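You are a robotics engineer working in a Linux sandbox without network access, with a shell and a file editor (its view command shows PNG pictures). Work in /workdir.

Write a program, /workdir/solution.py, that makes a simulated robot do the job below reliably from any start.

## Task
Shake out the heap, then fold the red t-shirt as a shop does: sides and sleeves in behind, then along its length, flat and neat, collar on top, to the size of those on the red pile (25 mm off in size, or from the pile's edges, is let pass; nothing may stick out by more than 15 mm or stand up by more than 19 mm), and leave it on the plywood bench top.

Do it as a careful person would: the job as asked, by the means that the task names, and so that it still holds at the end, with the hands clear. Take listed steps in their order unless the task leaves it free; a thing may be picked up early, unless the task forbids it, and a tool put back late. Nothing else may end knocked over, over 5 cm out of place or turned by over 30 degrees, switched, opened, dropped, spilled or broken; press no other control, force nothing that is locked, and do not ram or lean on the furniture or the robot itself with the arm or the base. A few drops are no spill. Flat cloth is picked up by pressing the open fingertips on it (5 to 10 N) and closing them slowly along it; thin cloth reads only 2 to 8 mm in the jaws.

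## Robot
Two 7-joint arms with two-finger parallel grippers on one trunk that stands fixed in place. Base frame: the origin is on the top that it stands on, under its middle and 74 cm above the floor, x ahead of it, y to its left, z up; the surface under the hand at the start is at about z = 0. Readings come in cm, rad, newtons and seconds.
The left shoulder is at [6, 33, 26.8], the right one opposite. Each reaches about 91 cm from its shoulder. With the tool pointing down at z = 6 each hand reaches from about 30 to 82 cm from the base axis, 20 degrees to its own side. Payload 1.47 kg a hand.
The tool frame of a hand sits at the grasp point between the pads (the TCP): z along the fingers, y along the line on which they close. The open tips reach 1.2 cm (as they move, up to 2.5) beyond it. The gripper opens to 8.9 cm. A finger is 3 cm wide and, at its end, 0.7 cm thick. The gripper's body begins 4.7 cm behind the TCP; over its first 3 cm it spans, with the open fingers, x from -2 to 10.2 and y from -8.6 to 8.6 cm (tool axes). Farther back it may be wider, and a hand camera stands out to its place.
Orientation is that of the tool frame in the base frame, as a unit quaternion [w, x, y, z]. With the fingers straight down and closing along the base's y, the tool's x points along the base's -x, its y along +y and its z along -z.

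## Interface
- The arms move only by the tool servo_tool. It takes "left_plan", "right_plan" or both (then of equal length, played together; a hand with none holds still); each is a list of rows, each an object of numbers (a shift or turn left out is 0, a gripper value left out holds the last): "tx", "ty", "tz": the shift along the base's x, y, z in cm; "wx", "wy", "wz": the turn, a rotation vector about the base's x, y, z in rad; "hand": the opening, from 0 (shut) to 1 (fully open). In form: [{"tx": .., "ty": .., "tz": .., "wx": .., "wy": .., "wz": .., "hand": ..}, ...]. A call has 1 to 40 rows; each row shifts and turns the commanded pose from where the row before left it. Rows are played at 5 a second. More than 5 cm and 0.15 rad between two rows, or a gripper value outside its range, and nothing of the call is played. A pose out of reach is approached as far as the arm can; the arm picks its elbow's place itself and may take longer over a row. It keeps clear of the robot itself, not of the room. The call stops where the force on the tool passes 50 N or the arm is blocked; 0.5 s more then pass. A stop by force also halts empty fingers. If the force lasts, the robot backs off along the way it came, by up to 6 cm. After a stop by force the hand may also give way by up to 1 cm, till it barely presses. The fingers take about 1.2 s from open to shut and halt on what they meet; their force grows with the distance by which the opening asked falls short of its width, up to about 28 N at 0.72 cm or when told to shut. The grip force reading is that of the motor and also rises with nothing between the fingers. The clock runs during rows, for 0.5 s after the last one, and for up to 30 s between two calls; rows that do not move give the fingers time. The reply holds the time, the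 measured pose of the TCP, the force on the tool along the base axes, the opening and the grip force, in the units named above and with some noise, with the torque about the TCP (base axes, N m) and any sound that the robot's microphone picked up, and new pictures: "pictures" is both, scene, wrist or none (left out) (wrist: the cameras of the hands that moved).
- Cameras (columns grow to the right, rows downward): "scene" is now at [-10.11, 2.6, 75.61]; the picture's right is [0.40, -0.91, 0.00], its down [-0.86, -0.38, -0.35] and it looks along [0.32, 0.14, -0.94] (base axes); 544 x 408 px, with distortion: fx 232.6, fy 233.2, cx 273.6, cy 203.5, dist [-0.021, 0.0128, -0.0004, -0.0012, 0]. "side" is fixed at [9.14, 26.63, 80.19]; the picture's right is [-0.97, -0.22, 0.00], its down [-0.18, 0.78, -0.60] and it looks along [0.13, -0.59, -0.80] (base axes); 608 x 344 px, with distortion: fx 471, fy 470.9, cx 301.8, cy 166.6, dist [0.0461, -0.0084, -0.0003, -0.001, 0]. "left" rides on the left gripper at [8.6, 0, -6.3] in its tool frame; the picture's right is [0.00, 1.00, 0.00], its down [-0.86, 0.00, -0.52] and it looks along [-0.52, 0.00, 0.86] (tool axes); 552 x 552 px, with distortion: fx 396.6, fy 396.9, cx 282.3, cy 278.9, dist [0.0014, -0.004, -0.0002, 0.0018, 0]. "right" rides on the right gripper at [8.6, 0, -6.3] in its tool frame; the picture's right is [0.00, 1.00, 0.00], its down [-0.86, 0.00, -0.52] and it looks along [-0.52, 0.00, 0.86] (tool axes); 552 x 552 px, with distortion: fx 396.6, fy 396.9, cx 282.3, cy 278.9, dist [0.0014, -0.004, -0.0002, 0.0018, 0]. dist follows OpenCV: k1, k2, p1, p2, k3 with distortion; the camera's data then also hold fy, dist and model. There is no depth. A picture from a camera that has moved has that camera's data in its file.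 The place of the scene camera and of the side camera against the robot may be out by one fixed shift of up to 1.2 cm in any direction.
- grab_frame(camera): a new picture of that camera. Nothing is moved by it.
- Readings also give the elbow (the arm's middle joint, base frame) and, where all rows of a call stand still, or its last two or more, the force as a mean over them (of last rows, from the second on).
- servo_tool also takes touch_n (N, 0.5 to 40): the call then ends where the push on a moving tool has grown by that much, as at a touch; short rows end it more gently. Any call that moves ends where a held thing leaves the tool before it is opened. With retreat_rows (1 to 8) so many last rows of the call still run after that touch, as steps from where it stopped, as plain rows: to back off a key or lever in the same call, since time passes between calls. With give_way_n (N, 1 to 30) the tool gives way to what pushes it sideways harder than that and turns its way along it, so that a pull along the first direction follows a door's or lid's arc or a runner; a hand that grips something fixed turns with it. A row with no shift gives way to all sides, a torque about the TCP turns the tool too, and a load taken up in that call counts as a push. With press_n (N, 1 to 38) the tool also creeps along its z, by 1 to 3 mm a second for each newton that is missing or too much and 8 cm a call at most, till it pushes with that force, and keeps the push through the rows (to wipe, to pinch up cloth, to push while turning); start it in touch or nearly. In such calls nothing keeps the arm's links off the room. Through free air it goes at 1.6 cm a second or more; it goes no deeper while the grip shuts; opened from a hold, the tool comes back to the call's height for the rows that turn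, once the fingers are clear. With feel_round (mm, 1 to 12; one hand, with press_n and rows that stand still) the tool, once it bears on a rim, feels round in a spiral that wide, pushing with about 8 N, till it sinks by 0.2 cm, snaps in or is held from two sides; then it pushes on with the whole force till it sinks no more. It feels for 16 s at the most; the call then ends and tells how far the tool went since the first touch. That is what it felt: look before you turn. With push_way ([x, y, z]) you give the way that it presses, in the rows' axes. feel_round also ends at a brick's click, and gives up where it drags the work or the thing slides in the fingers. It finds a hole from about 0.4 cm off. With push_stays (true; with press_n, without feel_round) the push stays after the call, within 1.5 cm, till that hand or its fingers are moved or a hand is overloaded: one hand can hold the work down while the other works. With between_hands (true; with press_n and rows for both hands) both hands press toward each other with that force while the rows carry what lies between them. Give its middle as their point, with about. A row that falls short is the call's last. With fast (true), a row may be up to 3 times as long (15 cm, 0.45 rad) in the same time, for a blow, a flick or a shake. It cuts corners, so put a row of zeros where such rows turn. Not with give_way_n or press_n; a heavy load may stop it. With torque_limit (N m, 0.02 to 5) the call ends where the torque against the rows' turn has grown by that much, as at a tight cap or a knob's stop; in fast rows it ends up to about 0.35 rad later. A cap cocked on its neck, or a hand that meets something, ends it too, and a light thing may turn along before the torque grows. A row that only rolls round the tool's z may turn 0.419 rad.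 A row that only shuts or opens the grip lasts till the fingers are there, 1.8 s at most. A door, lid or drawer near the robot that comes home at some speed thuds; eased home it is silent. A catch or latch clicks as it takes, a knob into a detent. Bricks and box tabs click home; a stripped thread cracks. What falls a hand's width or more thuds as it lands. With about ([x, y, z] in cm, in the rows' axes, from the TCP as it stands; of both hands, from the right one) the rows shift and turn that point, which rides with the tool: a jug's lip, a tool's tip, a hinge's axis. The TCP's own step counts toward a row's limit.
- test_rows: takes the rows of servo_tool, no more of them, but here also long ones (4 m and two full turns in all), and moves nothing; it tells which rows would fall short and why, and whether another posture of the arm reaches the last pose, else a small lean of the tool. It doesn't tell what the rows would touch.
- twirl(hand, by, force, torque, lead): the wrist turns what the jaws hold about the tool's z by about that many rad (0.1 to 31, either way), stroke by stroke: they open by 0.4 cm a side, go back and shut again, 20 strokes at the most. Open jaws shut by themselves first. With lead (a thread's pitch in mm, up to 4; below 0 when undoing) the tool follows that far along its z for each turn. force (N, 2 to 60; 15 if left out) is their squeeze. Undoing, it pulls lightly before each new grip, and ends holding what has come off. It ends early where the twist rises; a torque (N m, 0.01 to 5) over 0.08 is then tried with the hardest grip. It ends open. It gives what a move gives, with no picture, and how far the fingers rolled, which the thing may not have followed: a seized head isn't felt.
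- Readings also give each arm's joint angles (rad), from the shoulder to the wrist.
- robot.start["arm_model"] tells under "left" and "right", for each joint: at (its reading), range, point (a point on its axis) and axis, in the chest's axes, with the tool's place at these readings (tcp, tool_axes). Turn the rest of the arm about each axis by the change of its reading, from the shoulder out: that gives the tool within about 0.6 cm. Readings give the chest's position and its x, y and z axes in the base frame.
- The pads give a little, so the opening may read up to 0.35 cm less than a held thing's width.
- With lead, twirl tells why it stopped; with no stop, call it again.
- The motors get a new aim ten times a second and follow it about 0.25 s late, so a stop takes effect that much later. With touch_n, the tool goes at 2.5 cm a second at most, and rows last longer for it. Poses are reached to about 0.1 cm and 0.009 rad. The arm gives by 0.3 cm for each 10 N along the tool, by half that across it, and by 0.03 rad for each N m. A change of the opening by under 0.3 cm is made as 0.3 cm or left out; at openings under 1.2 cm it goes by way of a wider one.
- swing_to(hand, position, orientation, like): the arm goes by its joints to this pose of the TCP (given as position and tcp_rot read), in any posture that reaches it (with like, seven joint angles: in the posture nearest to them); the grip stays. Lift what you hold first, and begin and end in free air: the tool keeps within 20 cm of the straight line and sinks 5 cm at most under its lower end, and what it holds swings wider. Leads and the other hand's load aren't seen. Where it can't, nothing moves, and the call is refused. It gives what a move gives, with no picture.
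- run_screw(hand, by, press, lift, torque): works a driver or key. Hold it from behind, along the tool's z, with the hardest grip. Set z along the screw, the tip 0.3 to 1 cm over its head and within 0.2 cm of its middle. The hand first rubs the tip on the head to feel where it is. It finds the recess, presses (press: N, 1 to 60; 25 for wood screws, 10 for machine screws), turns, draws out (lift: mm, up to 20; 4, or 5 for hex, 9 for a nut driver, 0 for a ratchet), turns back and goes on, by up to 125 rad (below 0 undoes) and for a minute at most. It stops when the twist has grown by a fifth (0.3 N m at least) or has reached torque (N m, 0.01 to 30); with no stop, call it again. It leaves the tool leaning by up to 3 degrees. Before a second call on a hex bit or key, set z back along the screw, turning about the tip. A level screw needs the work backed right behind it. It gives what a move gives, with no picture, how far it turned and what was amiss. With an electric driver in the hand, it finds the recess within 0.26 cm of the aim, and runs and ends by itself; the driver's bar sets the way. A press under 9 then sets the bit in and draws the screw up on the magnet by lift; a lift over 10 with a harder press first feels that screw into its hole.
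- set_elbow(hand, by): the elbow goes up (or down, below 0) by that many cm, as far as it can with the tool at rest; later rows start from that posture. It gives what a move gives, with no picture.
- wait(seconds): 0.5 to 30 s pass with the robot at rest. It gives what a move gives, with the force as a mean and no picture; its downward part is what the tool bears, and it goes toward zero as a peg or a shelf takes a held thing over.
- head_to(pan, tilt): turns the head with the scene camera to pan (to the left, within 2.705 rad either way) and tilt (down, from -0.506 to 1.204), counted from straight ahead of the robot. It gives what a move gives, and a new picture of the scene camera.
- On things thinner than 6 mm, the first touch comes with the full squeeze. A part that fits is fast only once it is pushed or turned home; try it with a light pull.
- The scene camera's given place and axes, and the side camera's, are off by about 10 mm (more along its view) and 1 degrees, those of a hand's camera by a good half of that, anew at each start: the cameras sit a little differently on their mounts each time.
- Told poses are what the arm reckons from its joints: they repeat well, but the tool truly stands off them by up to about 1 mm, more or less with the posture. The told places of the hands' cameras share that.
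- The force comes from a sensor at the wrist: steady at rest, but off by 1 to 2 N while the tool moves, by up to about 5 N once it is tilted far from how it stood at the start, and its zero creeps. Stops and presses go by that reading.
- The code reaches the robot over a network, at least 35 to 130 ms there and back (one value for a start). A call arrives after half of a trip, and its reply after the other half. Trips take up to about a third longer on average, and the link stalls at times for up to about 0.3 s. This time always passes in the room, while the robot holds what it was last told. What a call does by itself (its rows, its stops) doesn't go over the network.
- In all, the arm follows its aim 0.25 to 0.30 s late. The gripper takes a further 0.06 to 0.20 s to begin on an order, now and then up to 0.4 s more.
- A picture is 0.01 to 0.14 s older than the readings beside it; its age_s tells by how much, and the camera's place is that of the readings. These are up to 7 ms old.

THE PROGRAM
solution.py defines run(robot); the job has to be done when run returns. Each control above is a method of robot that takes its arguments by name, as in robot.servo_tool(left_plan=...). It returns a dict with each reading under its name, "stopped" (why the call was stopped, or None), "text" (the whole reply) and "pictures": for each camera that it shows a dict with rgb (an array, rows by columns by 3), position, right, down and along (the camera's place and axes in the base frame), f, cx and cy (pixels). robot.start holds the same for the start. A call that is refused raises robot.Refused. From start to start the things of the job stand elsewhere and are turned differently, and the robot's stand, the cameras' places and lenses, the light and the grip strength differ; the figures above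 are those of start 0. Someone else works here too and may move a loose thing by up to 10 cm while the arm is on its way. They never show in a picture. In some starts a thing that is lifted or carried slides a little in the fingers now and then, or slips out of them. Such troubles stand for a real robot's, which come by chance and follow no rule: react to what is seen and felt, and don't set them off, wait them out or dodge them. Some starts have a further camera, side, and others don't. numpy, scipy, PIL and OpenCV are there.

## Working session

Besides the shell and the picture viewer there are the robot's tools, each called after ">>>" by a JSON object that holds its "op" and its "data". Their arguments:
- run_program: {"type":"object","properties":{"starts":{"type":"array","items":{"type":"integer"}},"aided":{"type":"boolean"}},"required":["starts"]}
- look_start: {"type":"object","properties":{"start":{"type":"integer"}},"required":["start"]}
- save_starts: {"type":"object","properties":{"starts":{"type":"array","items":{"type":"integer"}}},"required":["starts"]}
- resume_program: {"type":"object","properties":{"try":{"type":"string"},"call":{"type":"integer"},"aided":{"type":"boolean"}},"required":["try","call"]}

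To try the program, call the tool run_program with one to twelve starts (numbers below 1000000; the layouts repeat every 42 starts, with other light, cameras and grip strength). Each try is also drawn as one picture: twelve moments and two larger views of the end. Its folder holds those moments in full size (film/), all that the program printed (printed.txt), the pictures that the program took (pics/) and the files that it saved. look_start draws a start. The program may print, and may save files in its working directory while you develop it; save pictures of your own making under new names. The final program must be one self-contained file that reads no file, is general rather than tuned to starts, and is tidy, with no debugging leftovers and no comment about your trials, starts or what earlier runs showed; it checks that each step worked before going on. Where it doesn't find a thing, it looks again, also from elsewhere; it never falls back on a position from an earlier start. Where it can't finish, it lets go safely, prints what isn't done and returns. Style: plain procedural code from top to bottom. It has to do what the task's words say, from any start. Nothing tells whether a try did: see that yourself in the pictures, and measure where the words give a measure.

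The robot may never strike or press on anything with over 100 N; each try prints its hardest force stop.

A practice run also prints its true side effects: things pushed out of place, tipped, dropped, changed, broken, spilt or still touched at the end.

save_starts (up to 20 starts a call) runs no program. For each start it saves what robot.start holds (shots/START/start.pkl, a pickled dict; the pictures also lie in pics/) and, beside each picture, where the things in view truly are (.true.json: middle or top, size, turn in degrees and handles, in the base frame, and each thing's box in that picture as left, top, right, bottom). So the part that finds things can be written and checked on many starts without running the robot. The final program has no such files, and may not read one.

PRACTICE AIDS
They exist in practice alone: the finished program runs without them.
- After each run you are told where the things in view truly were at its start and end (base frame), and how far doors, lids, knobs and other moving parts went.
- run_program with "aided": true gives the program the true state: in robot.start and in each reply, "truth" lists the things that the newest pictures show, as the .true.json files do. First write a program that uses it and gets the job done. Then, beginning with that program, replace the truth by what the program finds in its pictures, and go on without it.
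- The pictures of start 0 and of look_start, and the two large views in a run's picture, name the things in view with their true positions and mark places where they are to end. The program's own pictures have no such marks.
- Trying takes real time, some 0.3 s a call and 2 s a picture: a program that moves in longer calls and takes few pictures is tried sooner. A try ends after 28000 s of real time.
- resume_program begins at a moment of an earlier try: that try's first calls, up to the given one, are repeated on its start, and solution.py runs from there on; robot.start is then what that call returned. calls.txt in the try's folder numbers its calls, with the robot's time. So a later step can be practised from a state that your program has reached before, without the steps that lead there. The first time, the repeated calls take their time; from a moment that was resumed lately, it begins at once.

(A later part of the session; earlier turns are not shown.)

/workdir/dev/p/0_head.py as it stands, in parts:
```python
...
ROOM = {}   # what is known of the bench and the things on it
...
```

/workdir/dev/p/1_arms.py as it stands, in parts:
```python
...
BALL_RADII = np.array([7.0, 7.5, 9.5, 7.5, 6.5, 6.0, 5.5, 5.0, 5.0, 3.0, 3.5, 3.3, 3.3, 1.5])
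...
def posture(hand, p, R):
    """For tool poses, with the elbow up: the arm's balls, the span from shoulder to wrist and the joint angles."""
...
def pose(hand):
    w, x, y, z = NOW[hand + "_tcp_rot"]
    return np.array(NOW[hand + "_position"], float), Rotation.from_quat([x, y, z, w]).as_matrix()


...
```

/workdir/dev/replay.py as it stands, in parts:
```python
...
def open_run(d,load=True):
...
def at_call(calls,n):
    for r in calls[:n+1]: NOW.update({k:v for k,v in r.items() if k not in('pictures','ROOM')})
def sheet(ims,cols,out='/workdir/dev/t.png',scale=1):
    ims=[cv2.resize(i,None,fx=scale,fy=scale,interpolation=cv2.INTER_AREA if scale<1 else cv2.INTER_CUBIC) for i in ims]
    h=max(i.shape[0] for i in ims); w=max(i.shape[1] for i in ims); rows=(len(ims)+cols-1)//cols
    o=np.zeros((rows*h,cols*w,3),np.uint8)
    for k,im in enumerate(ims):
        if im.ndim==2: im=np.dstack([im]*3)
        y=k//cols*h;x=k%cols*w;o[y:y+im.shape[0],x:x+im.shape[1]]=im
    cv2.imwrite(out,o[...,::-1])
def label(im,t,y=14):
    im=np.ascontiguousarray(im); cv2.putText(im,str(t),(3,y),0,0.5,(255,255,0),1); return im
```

View /workdir/dev/t.png

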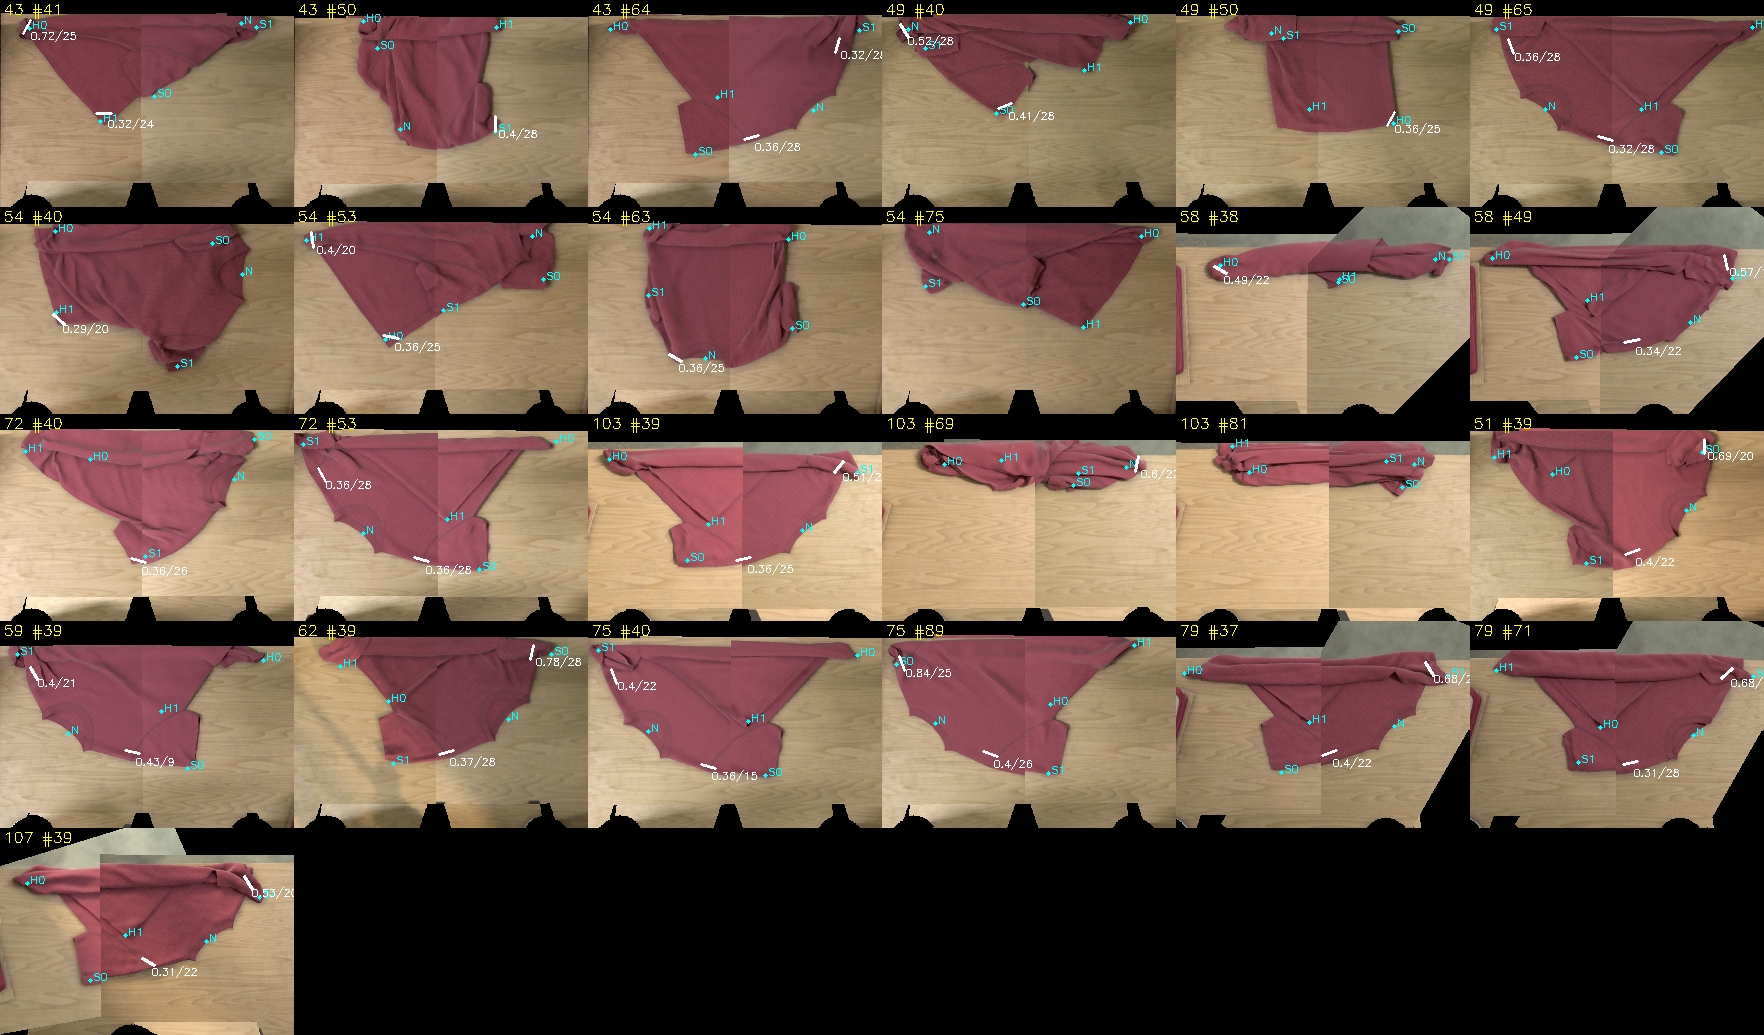

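```bash
cd /workdir; export OPENBLAS_NUM_THREADS=1; python3 - <<'E'
exec(open('/workdir/dev/replay.py').read())
calls=open_run('029_start75',False); last=None
for r in calls:
    for t in r.get('truth',[]):
        if 'leaflet' in t['name']:
            v=(t['centre'],t.get('yaw'))
            if v!=last: print(r['n'],r['tag'],t); last=v
print([t['name'] for t in calls[0]['truth']], ROOM['ends'], ROOM['free'], ROOM['boxes'])
E
grep -E 'WARN' runs/029_start75/log.txt | cut -c1-170; awk '/^#80 /,/^#110 /' runs/029_start43/log.txt | cut -c1-200 | grep -vE '^    l|^    T'
```

```text
39 10rows carry<lay<shake_by_ends<shake_out {'name': 'dice trick leaflet', 'centre': [51.9, 71.4, 17.3], 'size': [42.0, 19.3, 26.5], 'yaw': -78.0, 'tilt': 0, 'foot_top_z': [4.0, 30.5]}
['plywood bench top', 'red t-shirt', 'washing basket', 'folded red t-shirt', 'folded red t-shirt', 'shirt board'] [-96.  43.] [np.float64(-46.8416709765431), np.float64(41.0)] {'trunk': array([[-12.,  -4.,   0.],
       [  6.,   4.,  35.]]), 'neck': array([[-14. ,  -4. ,   0. ],
       [  2.5,   4. ,  80. ]]), 'beyond': (array([-20.,  47., -10.]), array([ 90., 103.,   6.])), 'further': (array([-20.,  57., -10.]), array([ 90., 113.,  45.])), 'pile': (array([ -3.3, -85. , -10. ]), array([ 37.5, -50.3,   7.2])), 'shirt': (array([ 24.8, -31.8, -10. ]), array([72.5, 31. ,  8. ]))}
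#67 [ 3045 cpu 10.1] 228.2 24rows carry<shake<lift_by_fold<fold_sides  WARN {'l short': 3.0, 'l further/3': 3.1} 
#115 [ 4706 cpu 17.7] 385.4 10rows carry_basket<move_basket<tidy_up stopped in row 5 (right hand): the force on the tool changed by as much as was asked; the commanded po
#116 [ 4720 cpu 17.7] 388.1 6rows carry_basket<move_basket<tidy_up  WARN {'r shirt/13': 1.5} 
#80 [ 4046 cpu 13.4] 289.9 8rows tidy_up   
    r [42.98, -31.02, 34.02] F [-0.3, -0.2, -0.3] w 3.53/0.1 q [0.0, -0.4, 0.0, 2.1, 0.0, 1.4, 0.0] el [1, -33, 56] off 0 tilt 0
#81 [ 4052 cpu 13.4] 291.6 5rows look_closely<find_basket<move_basket<tidy_up   
    r [28.38, -66.26, 46.92] F [0.0, -0.5, -0.1] w 0.0/22.0 q [-0.4, -0.4, -0.3, 1.8, -0.2, 1.5, 0.5] el [0, -32, 56] off 4 tilt 13
#82 [ 4055 cpu 13.5] 293.1 4rows look_closely<find_basket<move_basket<tidy_up   
    r [17.72, -71.26, 46.93] F [-0.5, 0.1, -0.2] w 0.0/21.2 q [-0.5, -0.4, -0.5, 1.8, -0.3, 1.5, 0.3] el [-3, -31, 55] off 8 tilt 13
  basket at 0.76 [ 22.5 -70.3   4.6] 3.0 [21.8, -70.0, 9.0]
  basket choices [51.9, 51.6, 96.9, 96.7, 22.2, 18.4, 6.7, 0.6] right way [[23.0, -81.0, 11.0], [29.0, -79.0, 15.0], [39.0, -73.0, 15.0], [48.0, -65.0, 15.0], [55.0, -56.0, 16.0], [55.0, -44.0, 16.0],
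#83 [ 4058 cpu 13.9] 295.2 5rows carry_basket<move_basket<tidy_up   
      yawed [0, 77] fingers [[0.2, 0.0], [-0.0, 0.0]] jaws [90, -86]
    r [23.0, -81.11, 28.86] F [0.1, -0.3, 0.1] w 5.04/0.1 q [-0.4, 0.2, -1.0, 1.7, 0.1, 1.3, -1.4] el [12, -40, 55] off 4 tilt 1
#84 [ 4060 cpu 13.9] 296.7 4rows carry_basket<move_basket<tidy_up   
    r [23.15, -81.09, 16.71] F [-0.4, -0.2, -0.4] w 5.04/0.1 q [-0.4, 0.3, -0.9, 2.0, 0.3, 1.0, -1.5] el [15, -41, 54] off 6 tilt 0
#85 [ 4064 cpu 13.9] 299.8 12rows carry_basket<move_basket<tidy_up   
    r [23.04, -81.09, 10.79] F [-0.4, -0.4, -0.5] w 5.04/0.0 q [-0.5, 0.4, -0.8, 2.0, 0.4, 0.9, -1.5] el [17, -43, 52] off 7 tilt 0
#86 [ 4067 cpu 13.9] 301.4 1rows carry_basket<move_basket<tidy_up   
    r [23.05, -81.08, 10.78] F [-0.48, -0.41, -0.55] w 0.4/25.7 q [-0.5, 0.4, -0.8, 2.0, 0.4, 0.9, -1.6] el [17, -43, 52] off 7 tilt 0
#87 [ 4072 cpu 14.0] 303.6 25rows carry_basket<move_basket<tidy_up stopped in row 8 (right hand): the held thing left the tool; the commanded pose is now the measured one  
    r [47.39, -65.82, 15.47] F [-0.7, -0.6, -0.7] w 0.0/22.8 q [-0.0, 0.3, -0.7, 1.9, 0.3, 1.0, -0.9] el [20, -37, 53] off 6 tilt 0
MISHAP a move stopped in row 8 (right hand): the held thing left the tool
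#88 [ 4076 cpu 14.0] 305.8 5rows move_basket<tidy_up   
    r [47.39, -65.81, 21.44] F [-0.5, 0.0, -0.9] w 3.49/0.0 q [-0.0, 0.3, -0.7, 1.8, 0.2, 1.1, -0.9] el [18, -37, 54] off 4 tilt 0
#89 [ 4081 cpu 14.1] 308.1 4rows look_closely<find_basket<move_basket<tidy_up   
    r [49.82, -61.37, 46.93] F [-0.2, -0.5, -0.5] w 0.0/22.2 q [0.1, 0.1, -0.7, 1.3, 0.1, 1.5, -0.1] el [12, -36, 56] off 1 tilt 13
    B [34.0, -64.6, 8.8] -167.0 tilt 0
#90 [ 4085 cpu 14.1] 310.4 4rows look_closely<find_basket<move_basket<tidy_up   
    r [42.32, -70.74, 47.02] F [-0.1, -0.4, -0.6] w 0.0/22.9 q [-0.1, 0.1, -0.8, 1.3, 0.2, 1.5, -0.4] el [12, -37, 56] off 2 tilt 13
  basket at 0.37 [ 35.1 -64.5   0. ] 12.0 [34.0, -64.6, 8.8]
  basket choices [46.7, 46.4, 91.9, 91.7, 20.5, 16.7, 7.0, 1.7] right way [[37.0, -75.0, 6.0], [42.0, -72.0, 15.0], [50.0, -64.0, 15.0], [56.0, -55.0, 16.0], [57.0, -45.0, 16.0], [57.0, -33.0, 16.0], 
#91 [ 4088 cpu 14.3] 312.8 4rows carry_basket<move_basket<tidy_up   
      yawed [0, 42] fingers [[0.2, -0.0], [0.0, 0.0]] jaws [-90, -77]
    r [37.45, -75.18, 24.22] F [-0.1, 0.0, -0.7] w 5.0/0.0 q [-0.2, 0.3, -0.8, 1.8, 0.2, 1.2, -1.3] el [16, -39, 54] off 5 tilt 0
#92 [ 4090 cpu 14.3] 314.4 4rows carry_basket<move_basket<tidy_up   
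    r [37.46, -75.08, 12.18] F [-0.3, -0.4, -0.8] w 5.0/0.1 q [-0.2, 0.4, -0.8, 2.0, 0.3, 0.9, -1.4] el [20, -40, 52] off 7 tilt 0
#93 [ 4095 cpu 14.3] 317.1 12rows carry_basket<move_basket<tidy_up stopped in row 10 (right hand): the force on the tool changed by as much as was asked; the commanded pose now lies on the row's line,
    r [37.43, -75.02, 8.34] F [-1.2, 1.8, 2.1] w 5.0/0.1 q [-0.3, 0.5, -0.7, 2.0, 0.4, 0.8, -1.4] el [21, -41, 51] off 8 tilt 0
MISHAP the basket's rim was missed
#94 [ 4100 cpu 14.3] 320.0 5rows move_basket<tidy_up   
    r [37.42, -75.01, 14.18] F [-0.2, -0.1, -0.6] w 3.49/0.1 q [-0.2, 0.4, -0.8, 1.9, 0.3, 0.9, -1.4] el [19, -40, 53] off 6 tilt 0
#95 [ 4104 cpu 14.3] 321.7 5rows look_closely<find_basket<move_basket<tidy_up   
    r [38.61, -59.95, 46.97] F [0.0, -0.1, -0.4] w 0.0/22.5 q [-0.0, -0.3, -0.5, 1.7, -0.2, 1.5, 0.3] el [1, -35, 56] off 5 tilt 13
    B [34.1, -64.7, 8.9] -166.0 tilt 0
#96 [ 4107 cpu 14.4] 323.2 4rows look_closely<find_basket<move_basket<tidy_up   
    r [29.88, -68.08, 46.94] F [-0.2, -0.9, -0.1] w 0.0/22.6 q [-0.1, -0.4, -0.7, 1.7, -0.2, 1.5, 0.0] el [-1, -35, 56] off 7 tilt 13
  basket at 0.36 [ 31.6 -63.    0. ] 15.0 [34.1, -64.7, 8.9]
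  basket choices [40.5, 40.2, 86.9, 86.7, 20.0, 16.1, 6.7, 1.7] right way [[34.0, -73.0, 6.0], [39.0, -71.0, 15.0], [47.0, -64.0, 15.0], [53.0, -55.0, 16.0], [57.0, -45.0, 16.0], [57.0, -34.0, 16.0], 
#97 [ 4110 cpu 14.6] 324.8 4rows carry_basket<move_basket<tidy_up   
      yawed [0, 60] fingers [[0.2, -0.0], [-0.0, 0.0]] jaws [90, -75]
    r [34.46, -73.48, 24.2] F [-0.4, -0.7, -0.6] w 5.0/0.1 q [0.1, 0.2, -1.1, 1.9, 0.2, 1.2, -1.3] el [13, -37, 55] off 4 tilt 0
#98 [ 4112 cpu 14.6] 326.3 4rows carry_basket<move_basket<tidy_up   
    r [34.69, -73.6, 12.56] F [1.8, -3.0, 3.6] w 5.44/3.1 q [-0.1, 0.3, -0.9, 2.1, 0.4, 0.9, -1.5] el [19, -38, 53] off 7 tilt 1
#99 [ 4118 cpu 14.6] 328.3 13rows carry_basket<move_basket<tidy_up stopped in row 7 (right hand): the force on the tool changed by as much as was asked; the commanded pose now lies on the row's line, 
    r [34.52, -73.51, 10.25] F [0.0, -0.7, 3.2] w 5.47/1.3 q [-0.1, 0.4, -0.9, 2.1, 0.4, 0.8, -1.5] el [20, -39, 53] off 8 tilt 0
MISHAP the basket's rim was missed
#100 [ 4129 cpu 14.6] 334.7 5rows move_basket<tidy_up   
    r [34.45, -73.32, 16.04] F [0.0, -0.5, -1.3] w 3.6/0.0 q [-0.0, 0.3, -1.0, 2.0, 0.3, 1.0, -1.4] el [16, -38, 54] off 6 tilt 0
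#101 [ 4135 cpu 14.7] 336.3 4rows look_closely<find_basket<move_basket<tidy_up   
    r [35.05, -58.78, 46.89] F [-0.1, 0.2, -0.8] w 0.0/22.8 q [-0.1, -0.5, -0.4, 1.8, -0.3, 1.5, 0.3] el [-3, -35, 55] off 7 tilt 13
    B [33.2, -61.8, 8.8] -166.0 tilt 0
#102 [ 4138 cpu 14.7] 337.8 4rows look_closely<find_basket<move_basket<tidy_up   
    r [26.0, -66.53, 47.03] F [0.2, -0.6, -0.7] w 0.0/22.5 q [-0.1, -0.5, -0.6, 1.8, -0.3, 1.6, 0.0] el [-5, -34, 54] off 11 tilt 13
  basket at 0.36 [ 31.1 -60.    0. ] 15.0 [33.2, -61.8, 8.8]
  basket choices [33.7, 33.4, 80.6, 80.4, 19.8, 16.1, 7.0, 1.7] right way [[34.0, -70.0, 6.0], [38.0, -68.0, 15.0], [46.0, -61.0, 15.0], [53.0, -52.0, 16.0], [57.0, -42.0, 16.0], [57.0, -31.0, 16.0], 
#103 [ 4140 cpu 14.9] 339.7 4rows carry_basket<move_basket<tidy_up   
      yawed [0, 60] fingers [[0.2, -0.0], [-0.0, -0.0]] jaws [90, -75]
    r [34.02, -70.44, 24.17] F [0.0, 0.0, -0.9] w 4.93/0.0 q [0.3, -0.1, -1.2, 2.0, -0.1, 1.1, -1.1] el [8, -38, 56] off 2 tilt 0
#104 [ 4144 cpu 14.9] 342.0 swing_to swing<carry_basket<move_basket<tidy_up   
    r [34.06, -70.43, 24.15] F [-0.1, -0.3, -0.7] w 4.93/0.0 q [-0.7, -0.0, -0.3, 2.0, -0.0, 1.1, -1.2] el [9, -37, 56] off 0 tilt 1
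#105 [ 4146 cpu 14.9] 343.4 3rows carry_basket<move_basket<tidy_up stopped in row 3 (right hand): the force on the tool passed its limit at 50 N (the readings are from after the stop); the commanded p
    r [34.01, -70.52, 15.29] F [-0.4, -0.6, 1.2] w 4.97/0.5 q [-0.7, 0.1, -0.3, 2.2, 0.0, 0.9, -1.2] el [11, -39, 55] off 1 tilt 0
MISHAP a move stopped in row 3 (right hand): the force on the tool passed its limit at 50 N (the readings are from after the stop)
#106 [ 4150 cpu 14.9] 345.4 5rows move_basket<tidy_up   
    r [34.02, -70.54, 21.4] F [-0.1, -0.4, -0.9] w 3.46/0.1 q [-0.7, 0.0, -0.3, 2.1, -0.0, 1.1, -1.2] el [9, -37, 56] off 0 tilt 0
#107 [ 4153 cpu 14.9] 347.0 4rows look_closely<find_basket<move_basket<tidy_up   
    r [35.42, -56.14, 46.86] F [-0.2, -0.4, -0.3] w 0.0/23.5 q [-0.7, -0.4, 0.0, 1.8, -0.0, 1.5, 0.1] el [0, -28, 55] off 0 tilt 13
    B [33.2, -61.7, 8.8] -166.0 tilt 0
#108 [ 4157 cpu 15.0] 348.5 4rows look_closely<find_basket<move_basket<tidy_up   
    r [26.56, -64.51, 46.91] F [-0.2, -0.6, -0.8] w 0.0/22.8 q [-0.7, -0.4, -0.2, 1.8, -0.0, 1.5, -0.1] el [0, -28, 55] off 3 tilt 13
  basket at 0.35 [ 31.2 -60.3   0. ] 15.0 [33.2, -61.7, 8.8]
  basket choices [34.4, 34.1, 81.2, 81.0, 19.9, 16.1, 7.0, 1.7] right way [[34.0, -71.0, 6.0], [38.0, -68.0, 15.0], [46.0, -61.0, 15.0], [53.0, -52.0, 16.0], [57.0, -42.0, 16.0], [57.0, -31.0, 16.0], 
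#109 [ 4159 cpu 15.1] 350.1 4rows carry_basket<move_basket<tidy_up   
      yawed [0, 60] fingers [[0.2, -0.0], [0.0, -0.0]] jaws [90, -75]
    r [34.06, -70.82, 24.18] F [0.0, -0.4, -0.4] w 5.0/0.0 q [-0.6, -0.0, -0.4, 2.0, -0.0, 1.1, -1.2] el [9, -37, 56] off 0 tilt 0
#110 [ 4162 cpu 15.2] 351.4 3rows carry_basket<move_basket<tidy_up   
```

```bash
cd /workdir; awk '/^#55 /,/^#61 /' runs/029_start79/log.txt | cut -c1-220; ls runs/029_start75 runs/029_start75/film; cat runs/029_start75/printed.txt
```

```text
#55 [ 2925 cpu 9.8] 189.9 38rows look_at<take_trailing<take_lowest<shake_out   
    l [32.24, 5.35, 46.19] F [0.2, 0.1, 0.5] w 3.53/0.0 q [0.4, -0.4, 0.4, 1.8, 0.1, 1.5, 1.0] el [-2, 34, 55] off 6 tilt 13
    r [56.03, -34.97, 31.0] F [-0.2, 0.1, 0.1] w 0.31/28.3 q [1.9, -0.3, -1.8, 1.7, -0.3, 1.4, 0.2] el [14, -40, 55] off 6 tilt 0
    T [[43.6, -12.1, 2.3], [30.0, 6.6, 0.2], [37.9, -8.5, 1.6], [56.5, -35.6, 28.3]] neck [48.6, -32.8, 0.2] open 0.25 top 30.5 box  
#56 [ 2972 cpu 9.9] 193.0 8rows pinch<take_trailing<take_lowest<shake_out   
    l [30.94, 4.7, 3.32] F [-0.2, 0.2, 0.6] w 4.53/0.0 q [0.6, 0.2, 0.3, 2.4, -0.2, 0.8, -0.1] el [15, 26, 54] off 2 tilt 13
#57 [ 3031 cpu 9.9] 196.4 6rows pinch<take_trailing<take_lowest<shake_out stopped in row 5 (left hand): the force on the tool passed its limit at 50 N (the readings are from after the stop); the commanded pose is now the
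    l [31.23, 4.55, 2.95] F [-0.64, 0.16, 5.77] w 0.37/10.3 q [0.6, 0.2, 0.3, 2.4, -0.2, 0.8, -0.1] el [15, 26, 54] off 2 tilt 12
#58 [ 3080 cpu 10.0] 199.6 10rows look_at<take_trailing<take_lowest<shake_out   
    l [32.16, 5.35, 46.08] F [0.1, -0.1, 0.2] w 3.47/0.1 q [0.3, -0.5, 0.4, 1.8, 0.1, 1.5, 1.0] el [-2, 34, 55] off 6 tilt 13
    T [[43.6, -12.1, 2.3], [29.6, 6.6, 0.2], [37.9, -8.5, 1.6], [56.5, -35.6, 28.3]] neck [48.6, -32.8, 0.2] open 0.24 top 30.5 box  
#59 [ 3112 cpu 10.1] 201.9 8rows pinch<take_trailing<take_lowest<shake_out   
    l [30.82, 4.38, 3.44] F [0.2, 0.0, 0.6] w 4.5/0.0 q [0.5, 0.2, 0.3, 2.4, -0.2, 0.8, -0.0] el [15, 26, 54] off 2 tilt 13
#60 [ 3257 cpu 10.1] 209.1 6rows pinch<take_trailing<take_lowest<shake_out   
    l [30.92, 4.3, 2.95] F [-0.42, 0.53, 5.85] w 0.37/28.2 q [0.5, 0.2, 0.3, 2.4, -0.2, 0.8, -0.0] el [15, 26, 54] off 2 tilt 12
  grip left H1 2.2
#61 [ 3427 cpu 11.1] 218.7 37rows look_at<take_trailing<take_lowest<shake_by_ends   
runs/029_start75:
calls.pkl
calls.txt
film
film.png
log.txt
pics
printed.txt
solution.py

runs/029_start75/film:
00_0s.png
01_24s.png
02_49s.png
03_73s.png
04_102s.png
05_132s.png
06_163s.png
07_202s.png
08_250s.png
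09_296s.png
10_335s.png
11_394s.png
Starting again: the shirt does not lie spread out
Not done: the t-shirt is not folded as asked; the sides did not fold in neatly
```

```bash
cd /workdir; export OPENBLAS_NUM_THREADS=1; grep -h 'basket at' runs/029_start*/log.txt | awk '{print $3}' | sort | tr '\n' ' '; python3 - <<'E'
exec(open('/workdir/dev/replay.py').read())
calls=open_run('029_start75'); ims=[]
for r in calls:
    if 'scene' in r['pictures']: ims.append(label(r['pictures']['scene']['rgb'][40:330,:220].copy(),f"{r['n']}"))
sheet(ims,8)
for r in calls:
    if 'left_position' in r and (r['left_position'][1]>33 or r['left_elbow'][1]>44): print(r['n'],r['tag'],r['left_position'],r['left_elbow'])
E
```

```text
0.35 0.36 0.36 0.37 0.58 0.58 0.62 0.62 0.66 0.67 0.67 0.68 0.68 0.73 0.74 0.75 0.76 0.77 0.78 0.78 0.78 0.78 0.78 0.8 0.82 0.82 0.85 0.87 0.87 0.88 0.88 0.88 0.88 0.89 0.9 0.9 0.9 0.9 0.9 0.9 0.91 0.92 0.92 0.92 0.92 0.93 0.93 0.93 0.94 0.96 0.96 4 6rows look_round<survey<prepare [39.48, 34.19, 50.02] [1.89, 32.9, 56.3]
5 6rows look_round<survey<prepare [43.89, 37.32, 48.34] [-3.52, 33.39, 54.99]
14 5rows carry_basket<move_basket<prepare [40.16, 33.98, 61.94] [5.58, 33.72, 56.59]
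15 3rows carry_basket<move_basket<prepare [40.14, 34.0, 61.95] [5.58, 33.72, 56.59]
16 13rows carry_basket<move_basket<prepare [40.14, 34.0, 61.95] [5.58, 33.72, 56.59]
17 1rows carry_basket<move_basket<prepare [40.14, 34.0, 61.95] [5.58, 33.72, 56.59]
18 24rows carry_basket<move_basket<prepare [40.14, 34.0, 61.95] [5.58, 33.72, 56.59]
19 10rows carry_basket<move_basket<prepare [40.14, 34.0, 61.95] [5.58, 33.72, 56.59]
20 6rows carry_basket<move_basket<prepare [40.15, 34.0, 61.95] [5.58, 33.72, 56.59]
35 20rows draw_taut<shake_by_ends<shake_out<fold_shirt [39.59, 38.09, 62.24] [6.07, 32.69, 56.6]
36 15rows carry<shake<shake_by_ends<shake_out [25.95, 35.94, 49.52] [-8.8, 35.22, 52.6]
37 set_elbow draw_taut<shake<shake_by_ends<shake_out [25.97, 35.9, 49.53] [-8.71, 35.21, 52.6]
38 7rows draw_taut<shake<shake_by_ends<shake_out [26.04, 38.76, 49.58] [-9.8, 35.89, 51.89]
39 10rows carry<lay<shake_by_ends<shake_out [63.12, 39.55, 4.29] [26.9, 31.72, 48.03]
41 10rows pinch<spread<fold_shirt [55.2, 34.88, 3.14] [22.02, 32.09, 51.91]
42 6rows pinch<spread<fold_shirt [55.3, 34.73, 2.71] [22.29, 32.1, 51.69]
59 20rows carry<shake<lift_by_fold<fold_sides [22.67, 24.33, 52.04] [5.32, 45.68, 53.69]
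64 10rows pinch<lift_by_fold<fold_sides<fold_shirt [37.38, 26.84, 3.3] [17.39, 53.19, 45.4]
67 24rows carry<shake<lift_by_fold<fold_sides [21.78, 29.39, 51.58] [-3.8, 57.91, 40.0]
69 15rows draw_taut<shake<lift_by_fold<fold_sides [21.68, 34.65, 51.56] [-7.4, 28.69, 53.12]
84 29rows draw_taut<shake_by_ends<shake_out<fold_shirt [39.41, 35.79, 62.21] [4.09, 33.11, 56.51]
85 16rows carry<shake<shake_by_ends<shake_out [25.93, 33.58, 49.5] [-7.89, 34.42, 53.11]
86 set_elbow draw_taut<shake<shake_by_ends<shake_out [25.97, 33.56, 49.51] [-7.79, 34.41, 53.09]
87 12rows draw_taut<shake<shake_by_ends<shake_out [26.04, 36.84, 49.59] [-9.2, 35.09, 52.3]
88 10rows carry<lay<shake_by_ends<shake_out [63.02, 37.57, 4.27] [26.51, 32.09, 48.31]
92 10rows pinch<spread<fold_shirt [59.11, 36.51, 3.05] [24.58, 31.5, 50.01]
93 6rows pinch<spread<fold_shirt [59.24, 36.48, 2.98] [24.68, 31.49, 49.93]
110 7rows carry_basket<move_basket<tidy_up [39.93, 34.01, 61.96] [5.59, 34.4, 56.5]
111 3rows carry_basket<move_basket<tidy_up [39.93, 34.01, 61.96] [5.59, 34.52, 56.5]
112 12rows carry_basket<move_basket<tidy_up [39.93, 34.02, 61.96] [5.6, 34.4, 56.5]
113 1rows carry_basket<move_basket<tidy_up [39.93, 34.01, 61.96] [5.6, 34.4, 56.5]
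114 23rows carry_basket<move_basket<tidy_up [39.94, 33.98, 61.97] [5.6, 34.4, 56.5]
115 10rows carry_basket<move_basket<tidy_up [39.93, 33.98, 61.97] [5.6, 34.4, 56.5]
116 6rows carry_basket<move_basket<tidy_up [39.94, 33.97, 61.96] [5.6, 34.4, 56.5]
```

View /workdir/dev/t.png

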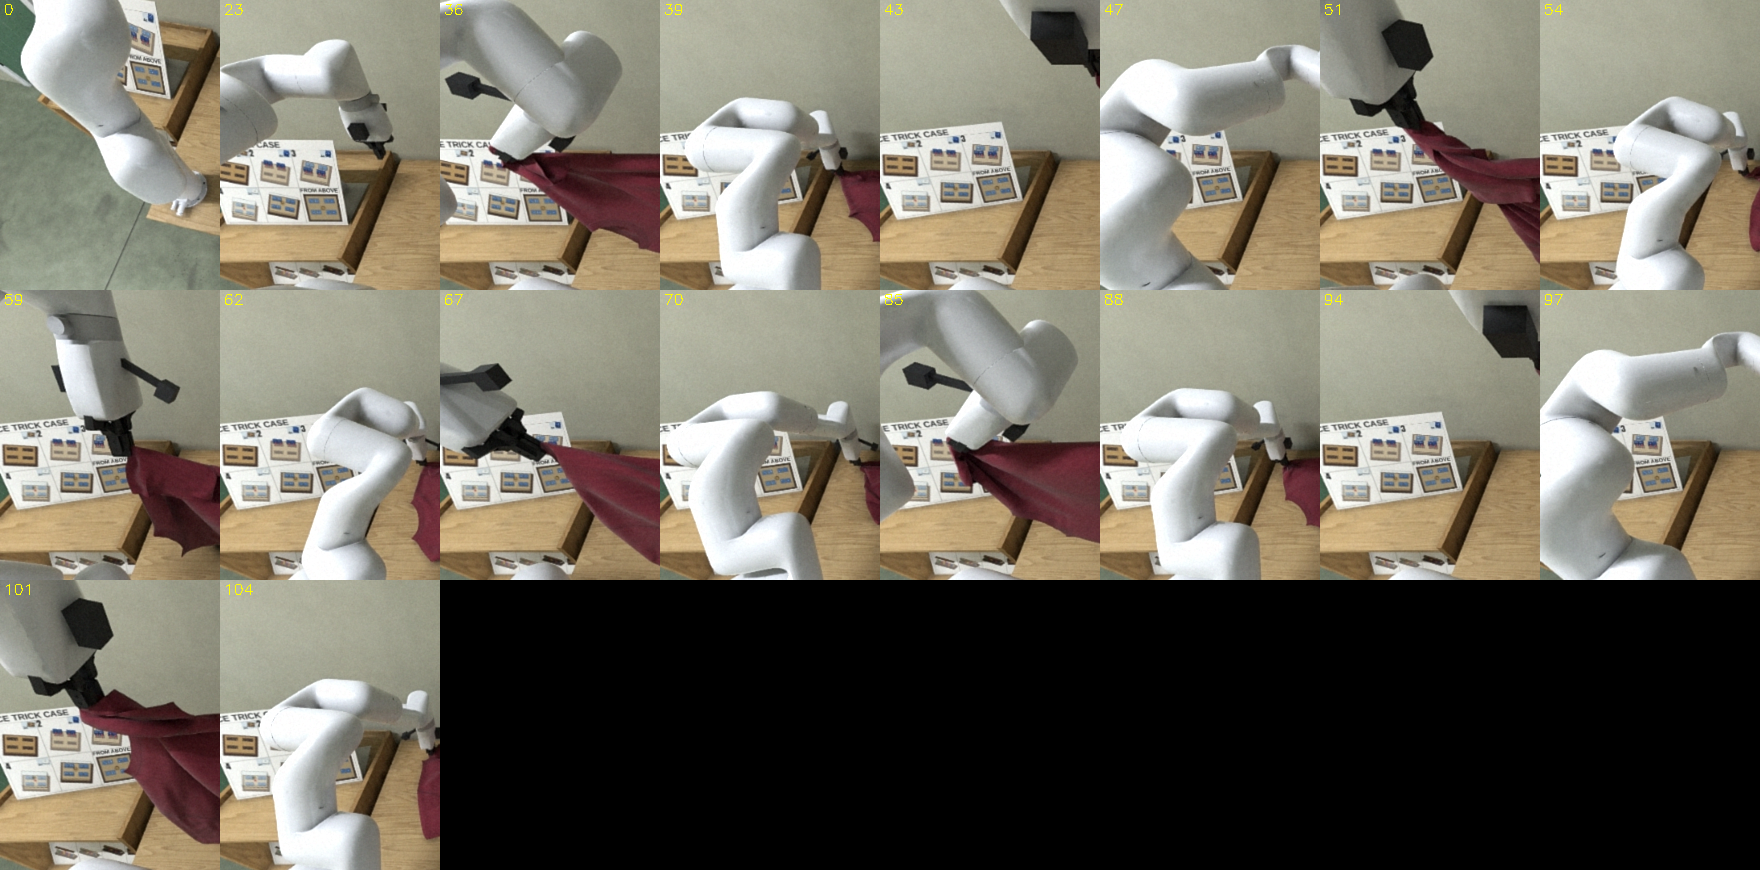

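```bash
cd /workdir; export OPENBLAS_NUM_THREADS=1; awk '/^#24 /,/^#37 /' runs/029_start75/log.txt | cut -c1-200 | grep -v yawed; python3 - <<'E'
exec(open('/workdir/dev/replay.py').read())
calls=open_run('029_start75',False)
for n in range(25,36):
    a=calls[n]['args'] or {}
    if 'left_plan' in a:
        at_call(calls,n-1); p,R=pose('left'); out=[]
        for w in a['left_plan']:
            p=p+[w['tx'],w['ty'],w['tz']]; R=Rotation.from_rotvec([w['wx'],w['wy'],w['wz']]).as_matrix()@R
            b=posture('left',p,R)[0]
            if (b[3:,1]+BALL_RADII[3:]).max()>47: out.append((np.round(p).tolist(),np.round(R[:,2],1).tolist()))
        print(n,out[:12])
E
```

```text
#24 [  104 cpu 2.1] 56.2 10rows look_down<find_shirt<shake_out<fold_shirt   
    l [26.83, 4.13, 60.14] F [0.1, -0.5, 0.5] w 3.48/0.2 q [0.3, -0.2, 0.5, 1.1, 0.1, 2.0, 0.8] el [3, 31, 56] off 4 tilt 13
    r [26.48, -29.8, 60.88] F [-0.4, -0.2, -0.1] w 3.48/0.1 q [-1.1, -0.5, 0.4, 1.2, 0.6, 2.5, -0.9] el [4, -24, 55] off 9 tilt 13
    T [[29.2, -15.9, 0.2], [26.0, -14.0, 0.2], [29.0, -7.7, 3.0], [28.9, -9.0, 0.4]] neck [13.5, -9.5, 7.9] open 0.12 top 14.1 box  
#25 [  142 cpu 2.5] 59.7 12rows pinch<pick_up<shake_out<fold_shirt   
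    r [26.06, -19.05, 3.51] F [-0.5, 0.0, 2.1] w 6.0/0.1 q [-0.5, -0.3, 1.0, 2.9, 0.9, 0.8, -2.7] el [2, -25, 55] off 9 tilt 20
#26 [  252 cpu 2.6] 62.9 6rows pinch<pick_up<shake_out<fold_shirt   
    r [26.22, -18.96, 3.46] F [0.19, 0.03, 6.5] w 1.32/21.5 q [-0.5, -0.3, 1.0, 2.9, 0.9, 0.8, -2.7] el [2, -26, 55] off 9 tilt 20
  grip right H0 4.4
#27 [  580 cpu 3.8] 72.8 37rows look_at<take_trailing<take_lowest<shake_out   
    l [34.85, 13.43, 46.17] F [0.3, -0.5, 0.6] w 3.48/0.0 q [0.1, -0.6, 0.4, 1.9, 0.1, 1.6, 0.9] el [-6, 32, 54] off 9 tilt 13
    r [55.82, -25.04, 32.16] F [-0.3, -0.2, -0.4] w 1.08/15.5 q [-1.7, -0.4, 1.6, 1.7, 0.4, 1.5, -0.5] el [13, -22, 53] off 10 tilt 0
    T [[52.2, -27.8, 26.3], [51.9, -21.5, 0.2], [44.4, -4.0, 0.8], [63.9, -27.7, 7.5]] neck [48.0, -16.6, 1.9] open 0.11 top 34.0 box  
#28 [  652 cpu 3.9] 76.0 9rows pinch<take_trailing<take_lowest<shake_out   
    l [44.68, -4.95, 3.11] F [0.3, -0.2, 0.3] w 4.49/0.1 q [0.4, 0.6, 0.4, 1.9, -0.4, 0.7, -0.4] el [24, 24, 49] off 6 tilt 0
    r [55.82, -25.05, 32.16] F [-0.6, -0.2, -0.5] w 1.08/15.8 q [-1.8, -0.4, 1.6, 1.6, 0.4, 1.5, -0.5] el [14, -22, 53] off 10 tilt 0
#29 [  724 cpu 3.9] 79.5 6rows pinch<take_trailing<take_lowest<shake_out   
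    l [44.79, -5.03, 2.73] F [0.32, 0.15, 4.56] w 0.32/17.6 q [0.4, 0.6, 0.4, 1.9, -0.4, 0.7, -0.4] el [24, 24, 49] off 6 tilt 0
  grip left S1 1.2
#30 [ 1002 cpu 4.9] 89.9 38rows look_at<take_trailing<take_lowest<shake_by_ends   
    l [55.99, 25.15, 31.9] F [0.2, -0.2, 0.0] w 0.29/17.7 q [0.0, 0.1, 0.1, 1.7, -0.0, 1.4, -0.2] el [14, 32, 56] off 0 tilt 0
    r [34.89, -13.48, 46.18] F [-0.2, -0.1, 0.1] w 3.48/0.1 q [-1.2, -1.2, 0.6, 1.8, 0.9, 2.1, 0.2] el [-1, -8, 42] off 33 tilt 13
    T [[24.3, -14.0, 0.2], [48.4, 8.9, 0.1], [55.4, 25.3, 30.1], [39.5, -12.4, 0.6]] neck [58.3, 17.7, 0.2] open 0.25 top 31.2 box  
#31 [ 1036 cpu 4.9] 92.0 set_elbow pinch<take_trailing<take_lowest<shake_by_ends   
    r [34.93, -13.49, 46.16] F [-0.4, -0.2, 0.1] w 3.48/0.0 q [0.2, -0.5, 0.3, 1.9, 0.0, 1.6, 1.0] el [-5, -34, 55] off 6 tilt 13
#32 [ 1079 cpu 5.0] 95.1 8rows pinch<take_trailing<take_lowest<shake_by_ends   
    r [25.21, -12.01, 3.39] F [-0.4, 0.3, 0.2] w 4.49/0.0 q [0.6, -0.0, 0.2, 2.7, 0.0, 0.7, 0.0] el [9, -30, 56] off 0 tilt 13
#33 [ 1137 cpu 5.0] 98.7 6rows pinch<take_trailing<take_lowest<shake_by_ends   
    r [25.28, -11.97, 2.77] F [-0.15, -0.46, 5.23] w 0.36/21.5 q [0.6, -0.0, 0.2, 2.7, 0.0, 0.7, 0.0] el [9, -29, 56] off 0 tilt 13
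  grip right H0 1.8
#34 [ 1203 cpu 5.3] 102.1 12rows shake_by_ends<shake_out<fold_shirt   
    l [39.53, 29.27, 62.22] F [0.7, -0.1, 0.1] w 0.29/18.1 q [0.1, -0.1, 0.2, 1.0, -0.4, 2.2, 1.7] el [8, 31, 56] off 1 tilt 20
    r [39.36, -30.08, 62.15] F [0.1, 1.3, -0.5] w 0.36/21.0 q [0.5, -0.2, -0.3, 1.1, -0.1, 2.1, -1.4] el [6, -35, 56] off 2 tilt 13
#35 [ 1260 cpu 5.3] 106.7 20rows draw_taut<shake_by_ends<shake_out<fold_shirt stopped in row 20 (left hand): the force on the tool changed by as much as was asked; the commanded pose now lies on the r
    l [39.59, 38.09, 62.24] F [1.0, -2.1, -0.4] w 0.29/17.8 q [0.0, -0.2, 0.1, 1.1, -0.3, 2.1, 1.5] el [6, 33, 57] off 0 tilt 20
    r [39.42, -38.84, 62.1] F [0.0, 2.0, -0.8] w 0.36/21.3 q [0.4, -0.2, -0.4, 1.1, -0.1, 2.0, -1.6] el [5, -36, 56] off 3 tilt 13
  length 77.6 [-2.1, 2.0]
#36 [ 1321 cpu 5.6] 110.5 15rows carry<shake<shake_by_ends<shake_out   
    l [25.95, 35.94, 49.52] F [1.5, -0.2, -0.4] w 0.29/17.6 q [0.3, -0.7, 0.3, 2.1, -0.7, 2.1, 1.8] el [-9, 35, 53] off 10 tilt 52
    r [25.95, -39.3, 49.84] F [-0.4, 1.9, -0.7] w 0.36/21.0 q [0.2, -0.7, -0.6, 1.8, 0.3, 2.1, -1.7] el [-8, -40, 52] off 16 tilt 39
    T [[25.9, -39.5, 47.7], [21.9, -5.7, 20.6], [26.0, 37.2, 48.1], [24.6, -10.2, 4.6]] neck [25.4, 24.7, 18.6] open 0.13 top 51.1 box  
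#37 [ 1341 cpu 5.6] 112.0 set_elbow draw_taut<shake<shake_by_ends<shake_out   
27 [([41.0, 39.0, 47.0], [-0.0, 0.0, -1.0]), ([43.0, 45.0, 45.0], [-0.0, 0.0, -1.0]), ([45.0, 51.0, 42.0], [-0.0, 0.0, -1.0]), ([45.0, 51.0, 42.0], [-0.0, 0.0, -1.0]), ([45.0, 51.0, 42.0], [-0.0, 0.0, -1.0]), ([45.0, 51.0, 42.0], [-0.0, 0.0, -1.0]), ([45.0, 51.0, 42.0], [-0.0, 0.0, -1.0]), ([45.0, 51.0, 42.0], [-0.0, 0.0, -1.0]), ([45.0, 51.0, 42.0], [-0.0, 0.0, -1.0]), ([45.0, 51.0, 42.0], [-0.0, 0.0, -1.0]), ([45.0, 51.0, 42.0], [-0.0, 0.0, -1.0]), ([45.0, 51.0, 42.0], [-0.0, 0.0, -1.0])]
28 []
29 []
30 []
34 []
35 [([40.0, 36.0, 62.0], [0.2, 0.3, -0.9]), ([40.0, 37.0, 62.0], [0.2, 0.3, -0.9]), ([40.0, 37.0, 62.0], [0.2, 0.3, -0.9]), ([40.0, 38.0, 62.0], [0.2, 0.3, -0.9]), ([40.0, 38.0, 62.0], [0.2, 0.3, -0.9]), ([40.0, 39.0, 62.0], [0.2, 0.3, -0.9]), ([40.0, 39.0, 62.0], [0.2, 0.3, -0.9])]
```

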